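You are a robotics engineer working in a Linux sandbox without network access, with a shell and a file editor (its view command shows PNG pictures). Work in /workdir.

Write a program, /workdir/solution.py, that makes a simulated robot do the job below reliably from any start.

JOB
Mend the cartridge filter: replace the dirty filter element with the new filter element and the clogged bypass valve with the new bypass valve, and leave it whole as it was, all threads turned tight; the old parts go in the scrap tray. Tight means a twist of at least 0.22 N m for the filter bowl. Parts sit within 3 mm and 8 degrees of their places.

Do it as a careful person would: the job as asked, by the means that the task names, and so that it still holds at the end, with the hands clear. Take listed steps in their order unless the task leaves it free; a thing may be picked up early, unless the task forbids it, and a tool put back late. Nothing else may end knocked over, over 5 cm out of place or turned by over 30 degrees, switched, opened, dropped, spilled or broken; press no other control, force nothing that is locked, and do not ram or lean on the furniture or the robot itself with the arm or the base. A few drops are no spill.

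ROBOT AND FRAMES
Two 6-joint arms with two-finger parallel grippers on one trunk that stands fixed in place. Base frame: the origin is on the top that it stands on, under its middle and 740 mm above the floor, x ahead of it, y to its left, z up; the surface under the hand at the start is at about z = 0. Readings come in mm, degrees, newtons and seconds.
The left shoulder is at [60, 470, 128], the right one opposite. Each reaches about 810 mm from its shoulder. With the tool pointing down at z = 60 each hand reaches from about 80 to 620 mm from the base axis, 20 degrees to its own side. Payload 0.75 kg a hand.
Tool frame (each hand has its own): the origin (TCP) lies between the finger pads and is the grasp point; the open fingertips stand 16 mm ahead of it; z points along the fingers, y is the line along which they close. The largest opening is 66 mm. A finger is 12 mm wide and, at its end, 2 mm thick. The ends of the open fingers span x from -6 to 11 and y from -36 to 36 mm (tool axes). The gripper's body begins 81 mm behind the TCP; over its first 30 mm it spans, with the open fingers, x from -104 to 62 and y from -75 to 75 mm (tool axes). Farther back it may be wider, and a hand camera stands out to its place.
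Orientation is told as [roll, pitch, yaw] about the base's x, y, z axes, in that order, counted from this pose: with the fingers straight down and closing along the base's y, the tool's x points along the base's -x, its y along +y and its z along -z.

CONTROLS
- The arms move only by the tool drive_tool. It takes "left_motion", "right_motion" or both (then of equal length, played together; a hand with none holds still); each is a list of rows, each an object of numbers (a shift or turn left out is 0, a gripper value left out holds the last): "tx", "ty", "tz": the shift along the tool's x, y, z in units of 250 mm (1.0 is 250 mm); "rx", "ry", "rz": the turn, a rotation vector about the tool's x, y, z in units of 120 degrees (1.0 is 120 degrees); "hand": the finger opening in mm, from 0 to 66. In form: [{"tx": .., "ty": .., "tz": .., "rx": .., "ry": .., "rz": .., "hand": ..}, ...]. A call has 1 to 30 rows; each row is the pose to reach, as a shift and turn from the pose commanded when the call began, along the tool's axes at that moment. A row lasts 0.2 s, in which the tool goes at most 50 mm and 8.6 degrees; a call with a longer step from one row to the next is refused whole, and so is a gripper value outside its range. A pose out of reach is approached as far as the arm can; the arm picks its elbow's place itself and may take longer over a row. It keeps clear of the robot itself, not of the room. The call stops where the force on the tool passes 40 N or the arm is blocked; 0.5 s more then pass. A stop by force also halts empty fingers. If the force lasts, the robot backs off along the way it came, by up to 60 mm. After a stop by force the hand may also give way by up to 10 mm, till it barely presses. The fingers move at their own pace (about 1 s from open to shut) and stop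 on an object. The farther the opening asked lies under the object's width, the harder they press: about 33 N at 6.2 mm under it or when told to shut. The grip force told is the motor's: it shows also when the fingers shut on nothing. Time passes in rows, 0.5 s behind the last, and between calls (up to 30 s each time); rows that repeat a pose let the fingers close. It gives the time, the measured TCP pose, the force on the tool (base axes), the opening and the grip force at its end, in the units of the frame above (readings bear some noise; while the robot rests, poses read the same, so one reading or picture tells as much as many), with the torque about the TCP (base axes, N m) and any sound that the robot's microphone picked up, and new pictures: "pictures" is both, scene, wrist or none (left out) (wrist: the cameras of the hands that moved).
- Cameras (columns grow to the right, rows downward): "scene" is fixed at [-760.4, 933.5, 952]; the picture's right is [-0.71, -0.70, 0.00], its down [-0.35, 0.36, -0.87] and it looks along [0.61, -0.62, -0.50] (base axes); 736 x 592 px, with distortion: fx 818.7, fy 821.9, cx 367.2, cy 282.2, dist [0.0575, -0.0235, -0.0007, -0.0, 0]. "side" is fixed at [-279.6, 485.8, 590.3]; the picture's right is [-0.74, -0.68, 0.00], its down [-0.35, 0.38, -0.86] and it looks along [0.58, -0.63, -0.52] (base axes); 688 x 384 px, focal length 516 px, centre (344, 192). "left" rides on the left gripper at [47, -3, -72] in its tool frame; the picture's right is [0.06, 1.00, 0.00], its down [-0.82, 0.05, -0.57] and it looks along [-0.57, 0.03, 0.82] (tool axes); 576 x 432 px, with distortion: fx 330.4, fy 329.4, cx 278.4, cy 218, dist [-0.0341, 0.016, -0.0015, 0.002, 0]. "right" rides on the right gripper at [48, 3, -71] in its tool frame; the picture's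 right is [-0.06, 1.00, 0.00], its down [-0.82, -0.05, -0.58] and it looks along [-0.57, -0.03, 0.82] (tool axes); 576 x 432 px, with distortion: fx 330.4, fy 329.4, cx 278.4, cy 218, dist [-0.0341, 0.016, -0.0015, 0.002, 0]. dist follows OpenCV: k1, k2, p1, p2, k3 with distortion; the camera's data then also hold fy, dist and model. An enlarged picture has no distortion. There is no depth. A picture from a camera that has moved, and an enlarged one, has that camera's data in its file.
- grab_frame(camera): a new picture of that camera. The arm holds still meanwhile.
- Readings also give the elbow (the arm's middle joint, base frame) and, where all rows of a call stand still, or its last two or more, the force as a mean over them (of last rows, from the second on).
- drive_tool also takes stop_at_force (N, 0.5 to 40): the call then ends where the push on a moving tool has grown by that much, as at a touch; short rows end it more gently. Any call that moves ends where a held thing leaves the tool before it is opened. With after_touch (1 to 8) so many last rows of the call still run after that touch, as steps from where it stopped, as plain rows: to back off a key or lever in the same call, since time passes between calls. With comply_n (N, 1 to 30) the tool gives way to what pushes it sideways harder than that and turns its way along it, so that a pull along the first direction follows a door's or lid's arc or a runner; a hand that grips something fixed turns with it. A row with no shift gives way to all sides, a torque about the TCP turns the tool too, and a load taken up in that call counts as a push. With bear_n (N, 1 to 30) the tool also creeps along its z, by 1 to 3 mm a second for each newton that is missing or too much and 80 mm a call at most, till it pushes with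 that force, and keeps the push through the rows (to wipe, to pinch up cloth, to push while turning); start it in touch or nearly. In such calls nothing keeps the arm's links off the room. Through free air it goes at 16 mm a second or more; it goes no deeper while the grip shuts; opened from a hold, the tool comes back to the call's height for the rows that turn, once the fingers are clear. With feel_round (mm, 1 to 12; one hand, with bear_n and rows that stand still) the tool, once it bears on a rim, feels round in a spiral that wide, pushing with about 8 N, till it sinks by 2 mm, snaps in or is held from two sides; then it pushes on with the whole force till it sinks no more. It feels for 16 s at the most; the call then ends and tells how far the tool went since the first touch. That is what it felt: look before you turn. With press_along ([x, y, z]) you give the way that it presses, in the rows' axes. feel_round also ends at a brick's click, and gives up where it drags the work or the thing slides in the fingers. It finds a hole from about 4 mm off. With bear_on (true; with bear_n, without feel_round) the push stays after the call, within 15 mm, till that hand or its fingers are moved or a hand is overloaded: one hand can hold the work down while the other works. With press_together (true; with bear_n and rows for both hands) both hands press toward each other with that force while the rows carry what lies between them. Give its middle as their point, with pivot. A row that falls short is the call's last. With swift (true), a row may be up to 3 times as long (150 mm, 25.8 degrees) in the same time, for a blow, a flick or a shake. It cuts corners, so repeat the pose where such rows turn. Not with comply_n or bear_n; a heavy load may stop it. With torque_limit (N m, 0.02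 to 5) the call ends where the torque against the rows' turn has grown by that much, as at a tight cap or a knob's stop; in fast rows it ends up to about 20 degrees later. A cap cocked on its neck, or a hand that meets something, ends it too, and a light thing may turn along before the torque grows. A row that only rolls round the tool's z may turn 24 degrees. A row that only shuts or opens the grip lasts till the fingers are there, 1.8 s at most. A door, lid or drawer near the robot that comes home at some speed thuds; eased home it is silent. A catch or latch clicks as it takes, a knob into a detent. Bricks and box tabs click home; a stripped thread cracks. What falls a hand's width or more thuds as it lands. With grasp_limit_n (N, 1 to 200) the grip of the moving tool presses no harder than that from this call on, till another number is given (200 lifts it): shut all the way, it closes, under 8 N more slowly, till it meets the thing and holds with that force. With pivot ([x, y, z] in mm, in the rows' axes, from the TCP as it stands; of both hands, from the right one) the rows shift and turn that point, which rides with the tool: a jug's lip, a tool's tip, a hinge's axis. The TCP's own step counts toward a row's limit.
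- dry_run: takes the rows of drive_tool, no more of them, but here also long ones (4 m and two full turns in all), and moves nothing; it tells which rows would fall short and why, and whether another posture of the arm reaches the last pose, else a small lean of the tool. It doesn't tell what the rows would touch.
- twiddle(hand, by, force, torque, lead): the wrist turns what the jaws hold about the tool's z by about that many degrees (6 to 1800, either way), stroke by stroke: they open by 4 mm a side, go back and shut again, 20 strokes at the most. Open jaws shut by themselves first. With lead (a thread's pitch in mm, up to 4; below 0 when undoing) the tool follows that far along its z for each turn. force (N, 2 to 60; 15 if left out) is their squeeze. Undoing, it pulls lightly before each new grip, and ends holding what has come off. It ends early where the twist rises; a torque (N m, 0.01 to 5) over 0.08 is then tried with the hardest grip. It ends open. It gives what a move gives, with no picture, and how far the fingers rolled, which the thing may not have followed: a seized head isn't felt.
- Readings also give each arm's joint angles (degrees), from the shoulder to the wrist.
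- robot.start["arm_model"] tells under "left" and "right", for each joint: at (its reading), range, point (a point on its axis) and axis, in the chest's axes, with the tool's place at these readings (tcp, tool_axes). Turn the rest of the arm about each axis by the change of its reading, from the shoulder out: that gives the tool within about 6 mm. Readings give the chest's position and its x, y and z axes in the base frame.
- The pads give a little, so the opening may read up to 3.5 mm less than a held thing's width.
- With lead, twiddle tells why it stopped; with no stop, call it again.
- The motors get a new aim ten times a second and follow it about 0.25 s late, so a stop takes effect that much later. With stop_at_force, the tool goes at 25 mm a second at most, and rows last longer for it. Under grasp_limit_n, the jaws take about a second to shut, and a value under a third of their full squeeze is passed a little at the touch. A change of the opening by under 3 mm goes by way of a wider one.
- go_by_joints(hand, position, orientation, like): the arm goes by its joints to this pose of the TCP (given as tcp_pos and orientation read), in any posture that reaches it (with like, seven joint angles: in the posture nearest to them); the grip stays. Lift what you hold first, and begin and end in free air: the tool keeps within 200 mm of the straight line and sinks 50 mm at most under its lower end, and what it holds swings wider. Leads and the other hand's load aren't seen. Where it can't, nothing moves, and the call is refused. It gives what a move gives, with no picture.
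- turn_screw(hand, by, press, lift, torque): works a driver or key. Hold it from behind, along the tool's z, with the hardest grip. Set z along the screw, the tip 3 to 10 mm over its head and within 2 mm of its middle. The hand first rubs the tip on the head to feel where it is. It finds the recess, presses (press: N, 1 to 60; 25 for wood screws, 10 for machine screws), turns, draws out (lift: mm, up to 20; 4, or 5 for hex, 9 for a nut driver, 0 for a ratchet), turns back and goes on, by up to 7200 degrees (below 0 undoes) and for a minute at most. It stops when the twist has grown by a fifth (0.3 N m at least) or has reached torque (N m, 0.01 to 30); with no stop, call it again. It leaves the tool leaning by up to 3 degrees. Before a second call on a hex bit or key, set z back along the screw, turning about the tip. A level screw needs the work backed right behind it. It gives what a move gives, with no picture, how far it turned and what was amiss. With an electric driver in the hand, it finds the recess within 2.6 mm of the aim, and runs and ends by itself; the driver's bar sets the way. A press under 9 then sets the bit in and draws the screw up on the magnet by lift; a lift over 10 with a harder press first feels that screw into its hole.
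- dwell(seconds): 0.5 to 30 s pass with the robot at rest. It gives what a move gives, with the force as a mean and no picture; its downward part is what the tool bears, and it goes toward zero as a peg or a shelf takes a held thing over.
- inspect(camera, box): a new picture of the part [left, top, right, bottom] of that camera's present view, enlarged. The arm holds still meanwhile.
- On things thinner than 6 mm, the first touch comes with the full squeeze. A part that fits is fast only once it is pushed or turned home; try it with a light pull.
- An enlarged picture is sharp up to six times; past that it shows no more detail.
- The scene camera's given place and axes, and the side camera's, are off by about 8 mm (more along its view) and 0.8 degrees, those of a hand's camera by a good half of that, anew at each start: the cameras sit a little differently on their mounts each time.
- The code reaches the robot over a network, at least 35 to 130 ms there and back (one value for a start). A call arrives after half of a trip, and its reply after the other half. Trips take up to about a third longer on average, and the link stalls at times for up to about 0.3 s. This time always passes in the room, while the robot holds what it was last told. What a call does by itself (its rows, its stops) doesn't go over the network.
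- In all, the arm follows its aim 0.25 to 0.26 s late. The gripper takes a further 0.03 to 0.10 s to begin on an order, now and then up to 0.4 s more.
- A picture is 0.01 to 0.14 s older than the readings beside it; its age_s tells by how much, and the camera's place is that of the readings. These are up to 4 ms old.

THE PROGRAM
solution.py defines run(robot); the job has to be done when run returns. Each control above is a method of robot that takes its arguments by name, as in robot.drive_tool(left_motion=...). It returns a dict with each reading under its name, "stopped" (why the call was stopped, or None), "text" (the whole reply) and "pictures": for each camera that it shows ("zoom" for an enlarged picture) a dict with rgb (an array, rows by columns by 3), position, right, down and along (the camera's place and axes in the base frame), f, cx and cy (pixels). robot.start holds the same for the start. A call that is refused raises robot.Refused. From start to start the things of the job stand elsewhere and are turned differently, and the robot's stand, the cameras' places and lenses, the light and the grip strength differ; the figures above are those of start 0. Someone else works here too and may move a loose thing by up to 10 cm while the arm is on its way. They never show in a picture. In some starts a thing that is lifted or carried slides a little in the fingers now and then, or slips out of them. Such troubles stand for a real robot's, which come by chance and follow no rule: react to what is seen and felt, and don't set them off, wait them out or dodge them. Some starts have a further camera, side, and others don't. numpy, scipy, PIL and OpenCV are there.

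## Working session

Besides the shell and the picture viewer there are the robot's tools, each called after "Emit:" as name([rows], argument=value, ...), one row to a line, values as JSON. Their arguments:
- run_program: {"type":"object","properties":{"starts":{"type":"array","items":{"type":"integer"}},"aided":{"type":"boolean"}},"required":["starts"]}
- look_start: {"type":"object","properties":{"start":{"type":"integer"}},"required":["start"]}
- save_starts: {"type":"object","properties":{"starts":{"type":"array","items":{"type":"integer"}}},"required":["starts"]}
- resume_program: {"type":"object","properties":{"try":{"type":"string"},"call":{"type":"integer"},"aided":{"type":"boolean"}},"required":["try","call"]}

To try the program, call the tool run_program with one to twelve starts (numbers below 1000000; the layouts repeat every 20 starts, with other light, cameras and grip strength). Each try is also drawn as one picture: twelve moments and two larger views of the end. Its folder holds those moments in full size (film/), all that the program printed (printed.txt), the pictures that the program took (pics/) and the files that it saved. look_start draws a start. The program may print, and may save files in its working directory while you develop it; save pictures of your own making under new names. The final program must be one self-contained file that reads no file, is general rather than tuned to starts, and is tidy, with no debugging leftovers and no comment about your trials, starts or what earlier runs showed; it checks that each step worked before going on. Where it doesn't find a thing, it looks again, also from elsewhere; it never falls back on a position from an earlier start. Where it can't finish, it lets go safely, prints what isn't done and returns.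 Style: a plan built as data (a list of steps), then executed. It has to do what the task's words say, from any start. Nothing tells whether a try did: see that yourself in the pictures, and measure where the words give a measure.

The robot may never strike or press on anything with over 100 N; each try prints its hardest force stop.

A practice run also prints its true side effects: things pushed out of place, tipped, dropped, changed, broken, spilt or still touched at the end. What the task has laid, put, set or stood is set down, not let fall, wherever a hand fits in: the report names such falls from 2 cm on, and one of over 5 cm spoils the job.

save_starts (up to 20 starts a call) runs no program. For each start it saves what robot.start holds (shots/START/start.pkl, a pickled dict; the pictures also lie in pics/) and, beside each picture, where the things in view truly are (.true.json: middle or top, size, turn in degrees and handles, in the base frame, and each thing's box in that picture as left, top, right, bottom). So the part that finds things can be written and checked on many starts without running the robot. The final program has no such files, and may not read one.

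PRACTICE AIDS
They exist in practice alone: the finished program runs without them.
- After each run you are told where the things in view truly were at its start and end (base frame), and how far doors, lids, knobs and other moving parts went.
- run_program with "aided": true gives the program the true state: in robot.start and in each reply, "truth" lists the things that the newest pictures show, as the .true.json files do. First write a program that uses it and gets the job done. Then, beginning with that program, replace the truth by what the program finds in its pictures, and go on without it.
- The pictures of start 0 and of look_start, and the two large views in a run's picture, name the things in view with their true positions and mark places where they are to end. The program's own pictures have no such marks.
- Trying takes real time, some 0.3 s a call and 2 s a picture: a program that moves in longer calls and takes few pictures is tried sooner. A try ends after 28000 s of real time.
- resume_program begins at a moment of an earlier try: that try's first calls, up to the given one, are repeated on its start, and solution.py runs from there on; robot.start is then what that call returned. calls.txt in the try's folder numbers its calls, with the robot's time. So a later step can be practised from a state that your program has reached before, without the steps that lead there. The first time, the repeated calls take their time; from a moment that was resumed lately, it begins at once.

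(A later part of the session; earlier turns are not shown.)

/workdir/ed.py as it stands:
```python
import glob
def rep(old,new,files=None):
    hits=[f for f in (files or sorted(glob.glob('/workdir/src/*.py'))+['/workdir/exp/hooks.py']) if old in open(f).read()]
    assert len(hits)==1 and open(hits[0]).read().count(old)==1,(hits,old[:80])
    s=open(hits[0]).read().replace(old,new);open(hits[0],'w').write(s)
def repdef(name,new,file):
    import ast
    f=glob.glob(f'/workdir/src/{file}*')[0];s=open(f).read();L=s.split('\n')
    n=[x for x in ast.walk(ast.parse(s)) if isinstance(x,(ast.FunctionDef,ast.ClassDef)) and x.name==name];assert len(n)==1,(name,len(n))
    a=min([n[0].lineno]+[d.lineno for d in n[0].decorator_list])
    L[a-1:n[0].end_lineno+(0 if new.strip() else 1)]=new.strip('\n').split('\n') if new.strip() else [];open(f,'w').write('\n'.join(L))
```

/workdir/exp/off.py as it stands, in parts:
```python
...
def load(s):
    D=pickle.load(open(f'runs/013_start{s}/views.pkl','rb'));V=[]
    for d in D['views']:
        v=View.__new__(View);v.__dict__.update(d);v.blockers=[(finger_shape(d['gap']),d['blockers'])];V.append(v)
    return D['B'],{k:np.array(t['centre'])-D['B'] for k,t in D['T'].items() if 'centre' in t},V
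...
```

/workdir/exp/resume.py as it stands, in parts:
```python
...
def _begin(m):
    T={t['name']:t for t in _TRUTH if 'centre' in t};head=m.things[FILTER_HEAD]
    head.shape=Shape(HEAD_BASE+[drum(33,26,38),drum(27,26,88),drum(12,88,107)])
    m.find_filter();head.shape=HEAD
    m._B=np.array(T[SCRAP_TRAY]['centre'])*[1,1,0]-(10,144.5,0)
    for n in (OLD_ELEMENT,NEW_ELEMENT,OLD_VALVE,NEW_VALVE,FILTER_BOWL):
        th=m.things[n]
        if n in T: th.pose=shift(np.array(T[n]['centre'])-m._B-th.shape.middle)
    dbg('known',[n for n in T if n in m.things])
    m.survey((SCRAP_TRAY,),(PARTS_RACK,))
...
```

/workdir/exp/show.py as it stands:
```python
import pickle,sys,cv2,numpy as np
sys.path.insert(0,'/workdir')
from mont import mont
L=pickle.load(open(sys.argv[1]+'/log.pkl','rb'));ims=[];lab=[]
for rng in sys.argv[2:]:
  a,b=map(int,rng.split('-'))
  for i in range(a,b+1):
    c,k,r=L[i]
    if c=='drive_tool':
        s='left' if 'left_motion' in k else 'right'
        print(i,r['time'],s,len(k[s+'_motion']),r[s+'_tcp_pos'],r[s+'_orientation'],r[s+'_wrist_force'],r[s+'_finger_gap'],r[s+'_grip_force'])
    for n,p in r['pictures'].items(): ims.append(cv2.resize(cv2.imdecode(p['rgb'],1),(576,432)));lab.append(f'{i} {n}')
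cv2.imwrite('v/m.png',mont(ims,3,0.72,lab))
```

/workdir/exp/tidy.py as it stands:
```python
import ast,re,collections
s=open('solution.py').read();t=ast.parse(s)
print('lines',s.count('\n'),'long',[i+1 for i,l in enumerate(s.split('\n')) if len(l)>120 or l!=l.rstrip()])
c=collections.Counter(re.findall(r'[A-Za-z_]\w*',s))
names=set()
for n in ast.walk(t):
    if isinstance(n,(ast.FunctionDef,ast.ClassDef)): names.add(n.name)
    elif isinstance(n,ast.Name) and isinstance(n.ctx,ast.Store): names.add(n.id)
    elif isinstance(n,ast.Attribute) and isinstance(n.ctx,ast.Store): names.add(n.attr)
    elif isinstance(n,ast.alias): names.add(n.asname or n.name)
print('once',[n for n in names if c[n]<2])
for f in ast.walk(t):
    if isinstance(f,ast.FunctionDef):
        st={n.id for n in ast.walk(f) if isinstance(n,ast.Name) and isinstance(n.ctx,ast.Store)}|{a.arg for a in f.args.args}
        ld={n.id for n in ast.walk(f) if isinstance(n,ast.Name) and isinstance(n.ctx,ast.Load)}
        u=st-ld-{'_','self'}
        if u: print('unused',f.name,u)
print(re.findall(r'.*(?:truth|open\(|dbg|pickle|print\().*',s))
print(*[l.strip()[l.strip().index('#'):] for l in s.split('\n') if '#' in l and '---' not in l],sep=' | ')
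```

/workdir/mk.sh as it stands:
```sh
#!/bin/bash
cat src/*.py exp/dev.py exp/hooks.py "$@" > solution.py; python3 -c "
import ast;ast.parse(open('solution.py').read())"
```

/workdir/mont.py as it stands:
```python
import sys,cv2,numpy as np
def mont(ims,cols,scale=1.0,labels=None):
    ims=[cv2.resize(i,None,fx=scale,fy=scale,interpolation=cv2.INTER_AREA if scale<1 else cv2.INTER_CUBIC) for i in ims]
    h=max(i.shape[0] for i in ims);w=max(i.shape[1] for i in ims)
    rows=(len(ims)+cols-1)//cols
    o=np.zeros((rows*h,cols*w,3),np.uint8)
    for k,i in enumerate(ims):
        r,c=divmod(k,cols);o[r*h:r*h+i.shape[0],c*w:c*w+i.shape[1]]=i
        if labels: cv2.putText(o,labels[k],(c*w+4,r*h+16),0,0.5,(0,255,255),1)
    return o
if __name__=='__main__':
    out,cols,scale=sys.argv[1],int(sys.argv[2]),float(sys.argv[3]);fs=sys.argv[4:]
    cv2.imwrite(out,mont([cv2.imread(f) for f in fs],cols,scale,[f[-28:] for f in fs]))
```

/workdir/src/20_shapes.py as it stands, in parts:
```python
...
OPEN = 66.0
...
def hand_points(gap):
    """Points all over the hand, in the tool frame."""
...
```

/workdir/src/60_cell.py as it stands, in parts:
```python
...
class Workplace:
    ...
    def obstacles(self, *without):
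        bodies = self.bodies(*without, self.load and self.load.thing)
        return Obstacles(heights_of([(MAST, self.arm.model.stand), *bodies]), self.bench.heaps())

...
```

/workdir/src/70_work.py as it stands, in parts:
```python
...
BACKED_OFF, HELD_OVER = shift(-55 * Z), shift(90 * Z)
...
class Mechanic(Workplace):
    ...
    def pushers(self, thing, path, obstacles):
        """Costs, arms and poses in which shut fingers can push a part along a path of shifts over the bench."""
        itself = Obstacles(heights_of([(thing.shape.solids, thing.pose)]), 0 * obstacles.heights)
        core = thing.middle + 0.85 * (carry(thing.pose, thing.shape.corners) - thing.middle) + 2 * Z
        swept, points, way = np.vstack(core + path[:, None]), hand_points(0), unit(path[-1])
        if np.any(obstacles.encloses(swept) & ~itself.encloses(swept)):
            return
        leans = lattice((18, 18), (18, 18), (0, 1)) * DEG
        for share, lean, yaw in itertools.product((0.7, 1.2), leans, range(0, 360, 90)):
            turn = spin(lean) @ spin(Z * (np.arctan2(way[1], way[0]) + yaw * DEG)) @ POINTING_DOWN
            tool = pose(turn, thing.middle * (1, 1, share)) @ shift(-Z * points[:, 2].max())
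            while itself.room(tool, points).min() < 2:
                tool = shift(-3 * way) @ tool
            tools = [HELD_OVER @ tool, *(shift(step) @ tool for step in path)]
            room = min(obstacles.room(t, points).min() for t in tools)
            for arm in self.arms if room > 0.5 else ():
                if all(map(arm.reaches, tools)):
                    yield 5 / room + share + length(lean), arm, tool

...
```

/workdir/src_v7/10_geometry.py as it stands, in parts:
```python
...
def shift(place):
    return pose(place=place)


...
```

```bash
cd /workdir; export OMP_NUM_THREADS=1; python3 - <<'E'
import pickle
L=pickle.load(open('runs/047_start81017/log.pkl','rb'));print([t for t in L[0][2]['truth'] if 'tray' in t['name']][:2]);print({t['name'] for t in L[0][2]['truth'] if 'filter' in t['name'] or 'valve' in t['name']})
from ed import *
rep('''            tools = [HELD_OVER @ tool, *(shift(step) @ tool for step in path)]
            room = min(obstacles.room(t, points).min() for t in tools)
            for arm in self.arms if room > 0.5 else ():
                if all(map(arm.reaches, tools)):
''','''            tools, above = [shift(step) @ tool for step in path], HELD_OVER @ tool
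            room = min(obstacles.room(above, hand_points(OPEN)).min(), *(obstacles.room(t, points).min() for t in tools))
            for arm in self.arms if room > 0.5 else ():
                if all(map(arm.reaches, [above, *tools])):
''')
E
python3 exp/m3.py 1 | cut -c1-110
```

```text
[{'name': 'scrap tray', 'top': [325.0, 133.0, 4.0], 'size': [109.0, 184.0], 'yaw': -90.0}, {'name': 'scrap tray', 'top': [325.0, 133.0, 4.0], 'size': [109.0, 184.0], 'yaw': -90.0}]
{'new bypass valve', 'new filter element', 'filter bowl', 'dirty filter element', 'clogged bypass valve'}
CASE 1 dirty filter element [-240.   54.   27.] [ 5. 57.  0.]
   no hand can take the dirty fil [-218.  136.   27.] 13
   dirty filter element left 45 slant 47 45 to [-30. 150.   4.] tilt 0 1s
  ok
```

```bash
cd /workdir; sed -i "s/m._B=np.array(T\[SCRAP_TRAY\]\['centre'\])/m._B=np.array(next(t['top'] for t in _TRUTH if t['name']==SCRAP_TRAY and 'top' in t))/" exp/resume.py; ./mk.sh exp/resume.py; grep -c "t\['top'\]" solution.py
```

```text
1
```

Emit:
resume_program(try="046_start81017", call=350, aided=true)

```text
start 81017: the program ran to its end; ended at 1665 s after 285 calls; force stops 0; side effects: none; picture: runs/048_start81017/film.png
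truly, at the start (base frame, mm): new filter element middle [271.0, -243.0, 31.0], turned 13.0 degrees; new bypass valve middle [152.0, -112.0, 15.0], turned -50.0 degrees; filter bowl middle [315.0, -12.0, 78.0], turned -90.0 degrees; scrap tray top [325.0, 132.0, 4.0], turned -90.0 degrees; scrap tray middle [325.0, 132.0, 15.0], turned -90.0 degrees; tall wing nut middle [254.0, 265.0, 62.0], turned -90.0 degrees; long-shafted drive gear middle [322.0, -321.0, 39.0], turned -90.0 degrees; pushrod middle [326.0, 260.0, 39.0], turned -90.0 degrees; bronze bush middle [258.0, -321.0, 15.0], turned -90.0 degrees; pushrod middle [326.0, 300.0, 39.0], turned -90.0 degrees; black idler gear middle [322.0, -393.0, 31.0], turned -90.0 degrees; oil filler cap middle [254.0, 321.0, 30.0], turned -90.0 degrees; bronze bush middle [258.0, -393.0, 15.0], turned -90.0 degrees; gear housing middle [440.0, -352.0, 9.0], turned -90.0 degrees; pushrod middle [326.0, 340.0, 39.0], turned -90.0 degrees; tall wing nut middle [254.0, 375.0, 62.0], turned -90.0 degrees
truly, at the end (base frame, mm): new filter element middle [315.0, -12.0, 57.0], turned 31.0 degrees; new bypass valve middle [315.0, -12.0, 92.0], turned -106.0 degrees; filter bowl middle [315.0, -13.0, 78.0], turned 3.0 degrees; dirty filter element middle [287.0, 129.0, 35.0], turned -84.0 degrees; clogged bypass valve middle [375.0, 143.0, 19.0], turned -172.0 degrees; scrap tray top [325.0, 133.0, 4.0], turned -90.0 degrees; tall wing nut middle [254.0, 375.0, 62.0], turned -90.0 degrees; pushrod middle [326.0, 380.0, 39.0], turned -90.0 degrees; black idler gear middle [322.0, -393.0, 31.0], turned -90.0 degrees; bronze bush middle [258.0, -393.0, 15.0], turned -90.0 degrees; pushrod middle [326.0, 340.0, 39.0],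 turned -90.0 degrees; tall wing nut middle [254.0, 265.0, 62.0], turned -90.0 degrees; oil filler cap middle [254.0, 321.0, 30.0], turned -90.0 degrees; long-shafted drive gear middle [322.0, -321.0, 39.0], turned -90.0 degrees; pushrod middle [326.0, 300.0, 39.0], turned -90.0 degrees; bronze bush middle [258.0, -321.0, 15.0], turned -90.0 degrees
```

```bash
cd /workdir; M=40 W=170 python3 sm.py 1
```

```text
== runs/048_start81017
[6] search head [0.67 [299 -16 50] 3, 0.30 [528 -122 54] 2]
[8] search head [0.33 [299 -26 52] 1, 0.20 [408 -9 56] 2]
[10] search head [0.95 [302 -19 56] 3, 0.34 [313 -555 54] 1]
[44] known [new element, new valve, filter bowl, dirty element, clogged valve]
[64] search scrap tray [0.91 [11 145 11] 2, 0.08 [179 163 13] 1]
[64] search parts rack [0.93 [-10 -135 15] 1, 0.50 [-32 293 17] 1]
[92] search bowl [0.85 [96 52 36] 94, 0.31 [116 55 36] 93]
[92] examine bowl left True [0.11] best 0.85 [96.1 51.7 35.9] tilt 94 ERR [1.1 1.2 -0.1] truetilt 94
[92] TROUBLE no hand can take the bowl from where it is to where it has to go [bring, bring, make_leg, next_leg]
[103] search bowl [0.73 [104 53 37] 93, 0.45 [31 -111 36] 91]
[103] examine bowl left True [0.41] best 0.73 [104.1 53.4 36.5] tilt 93 ERR [0.1 0.9 1.5] truetilt 94
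[103] leg bowl left 90 [56.6 46.1 42.6] z[5.9 -13.9] -> [-194 -48 42.5] z[0 -3] Surface 0
[119] hold [0.9 0.2 0.9 -0 -0.3 0 ] [-194.6 -96.8 84.6] tilt 94 ERR [-0.6 2.7 2.6] truetilt 94 was [-0.8 1.8 2.1] truetilt 94
[128] search bowl [0.81 [-192 -100 36] 93, 0.41 [-46 -124 39] 93]
[128] examine bowl left True [0.69] best 0.81 [-191.6 -99.7 36 ] tilt 93 ERR [-0.6 0.8 0 ] truetilt 94
[128] leg bowl left 45 [-189.4 -46.9 39.9] z[-10.8 -42.6] -> [-174.5 -93.9 104.5] z[-20.3 -35.1] Surface 0
[138] pinch [-189.3 -45.8 41 ] z[-11.2 -42.2] 38.1 seen 0.58 [0.2 -1.3 -0.7]
[256] let_go [0.3 -0.7 133.9] z[0.3 0.1] [-0.2 -1.4 -4.6] Mz 0.46 34.0
[281] STEP stand_clear () t 1659.7 real 431
```

```bash
cd /workdir; python3 exp/show.py runs/048_start81017 90-103 | cut -c1-150
```

```text
91 1240.9 left 19 [413.7, 96.0, 205.0] [-1.5, -11.6, -87.1] [7.9, -7.9, 3.7] 66.0 0.0
93 1257.9 left 22 [345.8, 24.8, 153.2] [-15.2, 23.6, 14.0] [1.8, -2.0, 3.0] 66.0 0.1
94 1258.7 left 1 [345.3, 25.1, 153.4] [-14.9, 23.7, 14.2] [1.3, -1.1, 0.2] 66.0 0.3
95 1260.2 left 1 [345.2, 24.9, 153.8] [-15.0, 23.8, 14.1] [-2.2, 2.9, -1.1] 0.0 23.4
96 1265.5 left 22 [348.4, 22.2, 63.7] [-14.8, 24.1, 15.4] [0.7, -1.0, 2.1] 0.0 23.4
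97 1268.5 left 12 [367.1, 26.7, 64.5] [-15.0, 24.2, 15.2] [-6.8, 5.2, 2.8] 0.0 23.3
98 1272.3 left 16 [361.6, 26.6, 151.1] [-14.6, 24.8, 15.2] [2.2, -2.4, -2.7] 0.0 23.7
99 1275.1 left 10 [362.7, 58.1, 197.1] [-18.0, 1.3, 42.1] [6.2, -7.0, 2.4] 66.0 0.2
101 1282.2 left 30 [447.5, 87.6, 204.8] [12.9, -13.6, -131.8] [-7.1, 6.5, -2.9] 66.0 0.1
102 1284.7 left 10 [465.9, 98.0, 206.8] [20.2, -4.2, -172.3] [-2.7, 1.7, -0.8] 66.0 0.1
```

Emit:
resume_program(try="044_start5106", call=387, aided=true)

```text
start 5106: the program ran to its end; ended at 1992 s after 344 calls; force stops 0; side effects: none; picture: runs/049_start5106/film.png
truly, at the start (base frame, mm): new filter element middle [405.0, -47.0, 31.0], turned -68.0 degrees; new bypass valve middle [182.0, -70.0, 15.0], turned -134.0 degrees; filter bowl middle [315.0, -62.0, 78.0], turned -90.0 degrees; scrap tray top [325.0, 82.0, 4.0], turned -90.0 degrees; tall wing nut middle [254.0, 215.0, 62.0], turned -90.0 degrees; pushrod middle [326.0, 210.0, 39.0], turned -90.0 degrees; scrap tray middle [325.0, 82.0, 15.0], turned -90.0 degrees; pushrod middle [326.0, 250.0, 39.0], turned -90.0 degrees; oil filler cap middle [254.0, 271.0, 30.0], turned -90.0 degrees; long-shafted drive gear middle [322.0, -371.0, 39.0], turned -90.0 degrees; tall wing nut middle [254.0, 325.0, 62.0], turned -90.0 degrees; pushrod middle [326.0, 290.0, 39.0], turned -90.0 degrees; bronze bush middle [258.0, -371.0, 15.0], turned -90.0 degrees; pushrod middle [326.0, 330.0, 39.0], turned -90.0 degrees; black idler gear middle [322.0, -443.0, 31.0], turned -90.0 degrees; gear housing middle [440.0, -402.0, 9.0], turned -90.0 degrees
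truly, at the end (base frame, mm): new filter element middle [315.0, -62.0, 57.0], turned -63.0 degrees; new bypass valve middle [315.0, -62.0, 92.0], turned -157.0 degrees; filter bowl middle [315.0, -63.0, 78.0], turned 82.0 degrees; dirty filter element middle [304.0, 101.0, 35.0], turned -105.0 degrees; clogged bypass valve middle [355.0, 82.0, 19.0], turned 67.0 degrees; scrap tray top [325.0, 83.0, 4.0], turned -90.0 degrees; tall wing nut middle [254.0, 325.0, 62.0], turned -90.0 degrees; black idler gear middle [322.0, -443.0, 31.0], turned -90.0 degrees; bronze bush middle [258.0, -443.0, 15.0], turned -90.0 degrees; long-shafted drive gear middle [322.0, -371.0, 39.0], turned -90.0 degrees; bronze bush middle [258.0, -371.0, 15.0], turned -90.0 degrees; pushrod middle [326.0, 330.0, 39.0], turned -90.0 degrees; pushrod middle [326.0, 290.0, 39.0], turned -90.0 degrees; blue breather middle [403.0, 494.0, 16.0], turned -90.0 degrees; oil filler cap middle [254.0, 271.0, 30.0], turned -90.0 degrees; tall wing nut middle [254.0, 215.0, 62.0], turned -90.0 degrees
```

```bash
cd /workdir; M=40 W=170 python3 sm.py 1
```

```text
== runs/049_start5106
[6] search head [0.77 [339 -66 60] 4, 0.35 [380 -71 53] 4]
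[44] known [new element, new valve, filter bowl, dirty element, clogged valve]
[62] search scrap tray [0.93 [10 145 13] 2, 0.15 [-61 257 14] 1]
[62] search parts rack [0.89 [-10 -135 15] 1, 0.52 [1 327 15] 0]
[84] search dirty element [0.67 [-239 54 26] 89, 0.67 [-240 54 27] 89]
[84] examine dirty element right True [0.31] best 0.67 [-239.2 54 26.4] tilt 89 ERR [-0.2 1.5 0.4] truetilt 90
[84] TROUBLE no hand can take the dirty element from where it is to where it has to go [bring, bring, make_leg, next_leg]
[102] search dirty element [0.86 [-239 -18 25] 90, 0.31 [-52 -111 32] 91]
[102] examine dirty element left True [0.33] best 0.86 [-239.1 -18.2 24.8] tilt 90 ERR [-0.1 0.3 -1.2] truetilt 90
[102] leg dirty element right -60 [-242.9 -29.6 31 ] z[25.2 28.7] -> [-17.3 164 46.4] z[49.6 0 ] Surface 4
[312] let_go [1.2 -0.5 135.5] z[0.3 0.2] [0.2 -0.8 -0.2] Mz 0.39 34.2
[340] STEP stand_clear () t 1986.3 real 1077
```

Emit:
resume_program(try="042_start5049", call=169, aided=true)

```text
start 5049: the program ran to its end; ended at 1303 s after 371 calls; force stops 0; side effects: none; picture: runs/050_start5049/film.png
truly, at the start (base frame, mm): new filter element middle [181.0, -136.0, 31.0], turned -108.0 degrees; new bypass valve middle [412.0, -87.0, 15.0], turned 3.0 degrees; filter bowl middle [315.0, 38.0, 78.0], turned -90.0 degrees; scrap tray top [325.0, 183.0, 4.0], turned -90.0 degrees; tall wing nut middle [254.0, 316.0, 62.0], turned -90.0 degrees; scrap tray middle [325.0, 183.0, 15.0], turned -90.0 degrees; pushrod middle [326.0, 311.0, 39.0], turned -90.0 degrees; pushrod middle [326.0, 351.0, 39.0], turned -90.0 degrees; oil filler cap middle [254.0, 371.0, 30.0], turned -90.0 degrees; long-shafted drive gear middle [322.0, -271.0,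 39.0], turned -90.0 degrees; pushrod middle [326.0, 391.0, 39.0], turned -90.0 degrees; bronze bush middle [258.0, -271.0, 15.0], turned -90.0 degrees; tall wing nut middle [254.0, 426.0, 62.0], turned -90.0 degrees; cartridge filter leaflet middle [567.0, 67.0, 133.0], turned -97.0 degrees; pushrod middle [326.0, 431.0, 39.0], turned -90.0 degrees; black idler gear middle [322.0, -343.0, 31.0], turned -90.0 degrees
truly, at the end (base frame, mm): new filter element middle [315.0, 38.0, 57.0], turned -112.0 degrees; new bypass valve middle [315.0, 38.0, 92.0], turned 57.0 degrees; filter bowl middle [315.0, 38.0, 78.0], turned -177.0 degrees; dirty filter element middle [290.0, 179.0, 35.0], turned -93.0 degrees; clogged bypass valve middle [376.0, 192.0, 19.0], turned -66.0 degrees; scrap tray top [325.0, 183.0, 4.0], turned -90.0 degrees; tall wing nut middle [254.0, 426.0, 62.0], turned -90.0 degrees; tall wing nut middle [254.0, 316.0, 62.0], turned -90.0 degrees; pushrod middle [326.0, 431.0, 39.0], turned -90.0 degrees; pushrod middle [326.0, 391.0, 39.0], turned -90.0 degrees; oil filler cap middle [254.0, 371.0, 30.0], turned -90.0 degrees; pushrod middle [326.0, 351.0, 39.0], turned -90.0 degrees; pushrod middle [326.0, 311.0, 39.0], turned -90.0 degrees; bronze bush middle [258.0, -343.0, 15.0], turned -90.0 degrees; black idler gear middle [322.0, -343.0, 31.0], turned -90.0 degrees; clear rocker cover middle [450.0, 418.0, 43.0], turned -90.0 degrees
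```

Emit:
resume_program(try="042_start5042", call=451, aided=true)

```text
start 5042: the program ran to its end; ended at 1868 s after 280 calls; force stops 0; side effects: none; picture: runs/051_start5042/film.png
truly, at the start (base frame, mm): new filter element middle [404.0, -71.0, 31.0], turned 166.0 degrees; new bypass valve middle [162.0, -249.0, 15.0], turned -158.0 degrees; filter bowl middle [315.0, -62.0, 78.0], turned -90.0 degrees; scrap tray top [325.0, 83.0, 4.0], turned -90.0 degrees; tall wing nut middle [254.0, 216.0, 62.0], turned -90.0 degrees; scrap tray middle [325.0, 83.0, 15.0], turned -90.0 degrees; long-shafted drive gear middle [322.0, -371.0, 39.0], turned -90.0 degrees; bronze bush middle [258.0, -371.0, 15.0], turned -90.0 degrees; pushrod middle [326.0, 211.0, 39.0], turned -90.0 degrees; black idler gear middle [322.0, -443.0, 31.0], turned -90.0 degrees; pushrod middle [326.0, 251.0, 39.0], turned -90.0 degrees; bronze bush middle [258.0, -443.0, 15.0], turned -90.0 degrees; gear housing middle [440.0, -402.0, 9.0], turned -90.0 degrees; oil filler cap middle [254.0, 271.0, 30.0], turned -90.0 degrees; pushrod middle [326.0, 291.0, 39.0], turned -90.0 degrees; tall wing nut middle [254.0, 326.0, 62.0], turned -90.0 degrees
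truly, at the end (base frame, mm): new filter element middle [315.0, -62.0, 57.0], turned -168.0 degrees; new bypass valve middle [315.0, -62.0, 92.0], turned 89.0 degrees; filter bowl middle [315.0, -62.0, 78.0], turned 168.0 degrees; dirty filter element middle [369.0, 84.0, 35.0], turned -93.0 degrees; clogged bypass valve middle [277.0, 94.0, 19.0], turned 95.0 degrees; scrap tray top [325.0, 84.0, 4.0], turned -91.0 degrees; tall wing nut middle [254.0, 326.0, 62.0], turned -90.0 degrees; black idler gear middle [322.0, -443.0, 31.0], turned -90.0 degrees; bronze bush middle [258.0, -443.0, 15.0], turned -90.0 degrees; long-shafted drive gear middle [322.0, -371.0, 39.0], turned -90.0 degrees; bronze bush middle [258.0, -371.0, 15.0], turned -90.0 degrees; pushrod middle [326.0, 331.0, 39.0], turned -90.0 degrees; pushrod middle [326.0, 291.0, 39.0], turned -90.0 degrees; oil filler cap middle [254.0, 271.0, 30.0], turned -90.0 degrees; tall wing nut middle [254.0, 216.0, 62.0], turned -90.0 degrees; pushrod middle [326.0, 251.0, 39.0], turned -90.0 degrees
```

```bash
cd /workdir; M=26 W=150 python3 sm.py 2 | grep -v -e "search head" -e known -e "search parts" -e "search scrap"; grep -A14 "STEP tighten" runs/049_start5106/dbg.txt | grep -e stroke -e let_go | cut -c1-70; python3 - <<'E'
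import pickle
L=pickle.load(open('runs/049_start5106/log.pkl','rb'))
print([(L[i][2]['right_moment'][2],L[i][2]['right_joint angles'][-1]) for i in range(298,314)])
E
```

```text
== runs/050_start5049
[61] search bowl [0.82 [-167 -125 35] 94, 0.39 [-30 -133 40] 94]
[61] examine bowl right True [0.23] best 0.82 [-167.1 -125.1 35 ] tilt 94 ERR [-0.1 1.4 -0 ] truetilt 94
[61] leg bowl right 60 [-115.7 -125.9 39.6] z[-32.5 -11 ] -> [-177.9 86.8 103 ] z[-24.8 43 ] Surface 0
[75] pinch [-116 -126.2 41.8] z[-32.3 -10.5] 34.2 seen 0.47 [2.2 2.8 -0.1]
[189] >> drive_tool None [the right tool went since the first touch: [-0.8, 0.2, -0.4]]
[344] let_go [0.8 -0.4 132.7] z[0.1 -0.2] [1.8 -3.2 -0.5] Mz 0.44 33.9
[367] STEP stand_clear () t 1298.4 real 813
== runs/051_start5042
[82] examine new valve right True [0.81] best 0.81 [-0 1.4 92 ] tilt 0 ERR [-0 2.9 0 ] truetilt 0
[86] search bowl [0.60 [-194 159 35] 93, 0.26 [-43 218 44] 92]
[86] examine bowl right True [0.19] best 0.6 [-193.7 159 35 ] tilt 93 ERR [-3.7 0.5 -1 ] truetilt 94
[86] leg bowl right 90 [-239.2 143.8 41.9] z[2.5 0.8] -> [-188 -160 42.5] z[-0 3] Surface 0
[100] pinch [-238.8 143.7 41.1] z[2.7 1 ] 38.7 seen 0.58 [-0.1 7.5 0.2]
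[104] hold [1.2 0.5 -1 -0.5 0.1 0 ] [-188.1 -110.2 83.7] tilt 93 ERR [-0.1 -0.7 3.7] truetilt 94 was [0.9 -1.6 2.4] truetilt 94
[113] search bowl [0.76 [-192 -96 36] 94, 0.53 [-67 -145 34] 92]
[113] examine bowl right True [0.27] best 0.76 [-191.9 -95.6 35.9] tilt 94 ERR [0.1 1.9 -0.1] truetilt 94
[113] leg bowl right 60 [-189.4 -147 40.6] z[-13 31.5] -> [-169.7 -100 103 ] z[-49.6 0 ] Surface 0
[115] TROUBLE something lies where the bowl was to stand [bring, bring, make_leg, check_spot]
[119] search bowl [0.72 [-192 -96 36] 93, 0.62 [-317 104 40] 94]
[119] examine bowl right True [0.68] best 0.72 [-192.1 -95.5 35.8] tilt 93 ERR [-0.1 2 -0.2] truetilt 94
[119] leg bowl right 60 [-190.1 -146.9 41.2] z[-12.7 31.1] -> [-170.8 -104.1 103 ] z[-43 24.8] Surface 0
[134] hold [-16.5 -0.2 -1.1 0.2 8.2 -0 ] [-184.3 -97.3 95.3] tilt 8 ERR [-0.3 3.2 -0.7] truetilt 6 was [7.9 -1 1 ] truetilt 6
[156] hold [-0.7 0.7 -0.1 -0.4 0.6 0 ] [-1.2 2.7 186.3] tilt 1 ERR [-0.2 3.2 0.3] truetilt 0 was [0.8 2.9 0.4] truetilt 0
[251] let_go [1 0.5 136.6] z[0.4 0.5] [1.1 0 -1.6] Mz 0.58 33.8
[275] STEP stand_clear () t 1859.6 real 1095
[263]   stroke 5.79 False 0.0 [ 0.4 -1.7  2.9] [  0.4  -1.  138.6] z[ 
[274]   stroke 3.7 False 0.0 [2.2 3.  6.1] [  0.4  -0.2 136. ] z[ 0.3 
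[284]   stroke 1.63 False 0.03 [-1.1 -3.5  0.9] [  0.4  -0.3 135.2] z[
[295]   stroke -0.01 True -0.25 [-1.4 -3.   0.6] [ -1.1  -0.3 131.8] z
[312]   let_go [  1.2  -0.5 135.5] z[0.3 0.2] [ 0.2 -0.8 -0.2] Mz 0.39
[(0.03, 86.4), (0.0, 26.5), (0.01, 26.5), (-0.01, 26.3), (0.02, 26.3), (0.01, 26.4), (-0.01, 26.5), (0.03, 26.5), (-0.02, 26.5), (-0.05, 26.5), (0.21, 27.3), (0.27, 29.1), (0.37, 31.5), (0.38, 33.8), (0.39, 36.2), (0.05, 36.2)]
```

```bash
cd /workdir && cat src/*.py > solution.py && python3 exp/tidy.py; wc solution.py; awk 'length>120{print FILENAME": "FNR": "length}' solution.py; diff good_v7.py solution.py
```

```text
lines 1819 long [1620]
once []
unused placements {'thing', 'obstacles', 'work'}
unused holds {'work'}
['            print(f"Stopped: {trouble}. Not done: {\'; \'.join(words for words, *_ in PLAN[number:])}.")', '            print(f"Could not {words}: {trouble}.")']
# Geometry. Lengths are in mm, angles in radians, poses are 4 x 4 matrices. | # Shapes | # the point between the pads that takes hold, in the tool frame | # degrees between the fingers and its axis | # of the pinch on its axis | # the fingertips lie on its ends instead of its sides | # N m; the job asks for 0.22 | # the robot's; it leans back | # the shape, the colours that give it away, and its other colours | # Pictures, and fitting a shape's edges to them | # a neutral surface's tone, counted from the green bench's | # ranges of hue (degrees), of saturation, and of lightness against the bench | # the share of the edges that was found | # the same, by how clear and exact they are | # Things, and finding them in pictures | # The arms. All poses outside Linkage are in the filter's frame: its origin is | # on the bench under the filter's axis. | # The bench as a map of heights | # Getting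 about and looking | # the thing's pose in the tool frame | # the hand's pose at which the thing rests on its place; None once it is lifted clear | # it has to be set down and taken anew | # Where parts go | # heights above the place at which the part is lined up | # below this height the part can't fall off | # Handling the parts | # should it not go in, the pressing may have turned it | # The job
 1819 10734 89558 solution.py
solution.py: 1620: 121
301a302
> MAST = [drum(50, 0, 35), drum(36, 35, 90), slab(80, 30, 20, 0, 600, at=(-72, 0))]  # the robot's; it leans back
1042c1043
<         return bool(np.any(points[:, 2] < self.heights[cells_of(points)]))
---
>         return points[:, 2] < self.heights[cells_of(points)]
1103d1103
<         mast = ([drum(55, 0, 600)], self.arm.model.stand)
1105c1105
<         return Obstacles(heights_of([mast, *bodies]), self.bench.heaps())
---
>         return Obstacles(heights_of([(MAST, self.arm.model.stand), *bodies]), self.bench.heaps())
1392c1392
< BACKED_OFF = shift(-55 * Z)
---
> BACKED_OFF, HELD_OVER = shift(-55 * Z), shift(90 * Z)
1410c1410
<             if not arms or obstacles.encloses(carry(tool, grip.closing)):
---
>             if not arms or obstacles.encloses(carry(tool, grip.closing)).any():
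1606,1612c1606,1644
<     def make_room(self, thing):
<         """Move away those of the job's parts that wait on the bench right beside this one."""
<         for other in self.things.values():
<             if (other is not thing and other.shape.round and other.pose is not None
<                     and length(other.middle - thing.middle) < other.shape.radius + thing.shape.radius
<                     and ON_BENCH.holds(self, other) and not IN_TRAY.holds(self, other)):
<                 self.make_leg(other, self.locate(other), ON_BENCH)
---
>     def pushers(self, thing, path, obstacles):
>         """Costs, arms and poses in which shut fingers can push a part along a path of shifts over the bench."""
>         itself = Obstacles(heights_of([(thing.shape.solids, thing.pose)]), 0 * obstacles.heights)
>         core = thing.middle + 0.85 * (carry(thing.pose, thing.shape.corners) - thing.middle) + 2 * Z
>         swept, points, way = np.vstack(core + path[:, None]), hand_points(0), unit(path[-1])
>         if np.any(obstacles.encloses(swept) & ~itself.encloses(swept)):
>             return
>         leans = lattice((18, 18), (18, 18), (0, 1)) * DEG
>         for share, lean, yaw in itertools.product((0.7, 1.2), leans, range(0, 360, 90)):
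>             turn = spin(lean) @ spin(Z * (np.arctan2(way[1], way[0]) + yaw * DEG)) @ POINTING_DOWN
>             tool = pose(turn, thing.middle * (1, 1, share)) @ shift(-Z * points[:, 2].max())
>             while itself.room(tool, points).min() < 2:
>                 tool = shift(-3 * way) @ tool
>             tools, above = [shift(step) @ tool for step in path], HELD_OVER @ tool
>             room = min(obstacles.room(above, hand_points(OPEN)).min(), *(obstacles.room(t, points).min() for t in tools))
>             for arm in self.arms if room > 0.5 else ():
>                 if all(map(arm.reaches, [above, *tools])):
>                     yield 5 / room + share + length(lean), arm, tool
> 
>     def push_free(self, thing):
>         """Push a part that lies in a tight spot to where hands have more room; best along its axis, lest it roll."""
>         obstacles = self.obstacles(thing)
> 
>         def cost(step):
>             grasps = self.grasps(thing.shape, shift(step) @ thing.pose, obstacles)
>             return (length(step) + 2 * length(np.cross(step, thing.pose[:3, 2]))) / 200 - np.sqrt(len(grasps))
>         steps = [distance * spin(Z * heading * DEG) @ X for heading in range(0, 360, 15) for distance in (25, 50, 85)]
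>         for step in itertools.takewhile(np.any, sorted([np.zeros(3), *steps], key=cost)):
>             pushers = list(self.pushers(thing, np.linspace(0, step, 12), obstacles))
>             if pushers:
>                 _, arm, tool = min(pushers, key=lambda pusher: pusher[0])
>                 self.travel(arm, HELD_OVER @ tool)
>                 arm.grip(0)
>                 if not arm.move(tool, stride=5, touching=True, **GUARDED):
>                     arm.move(shift(step) @ tool, stride=3, touching=True, **GUARDED)
>                     thing.pose = shift((arm.tool - tool)[:3, 3] * (1, 1, 0)) @ thing.pose
>                 backed = shift(-5 * unit(step)) @ arm.tool
>                 arm.move(backed, HELD_OVER @ backed, stride=8, touching=True)
>                 return
1631,1632c1663,1664
<                 if not self.load:
<                     self.make_room(thing)
---
>                 if not self.load and thing.tilt > 12 * DEG:
>                     self.push_free(thing)
```

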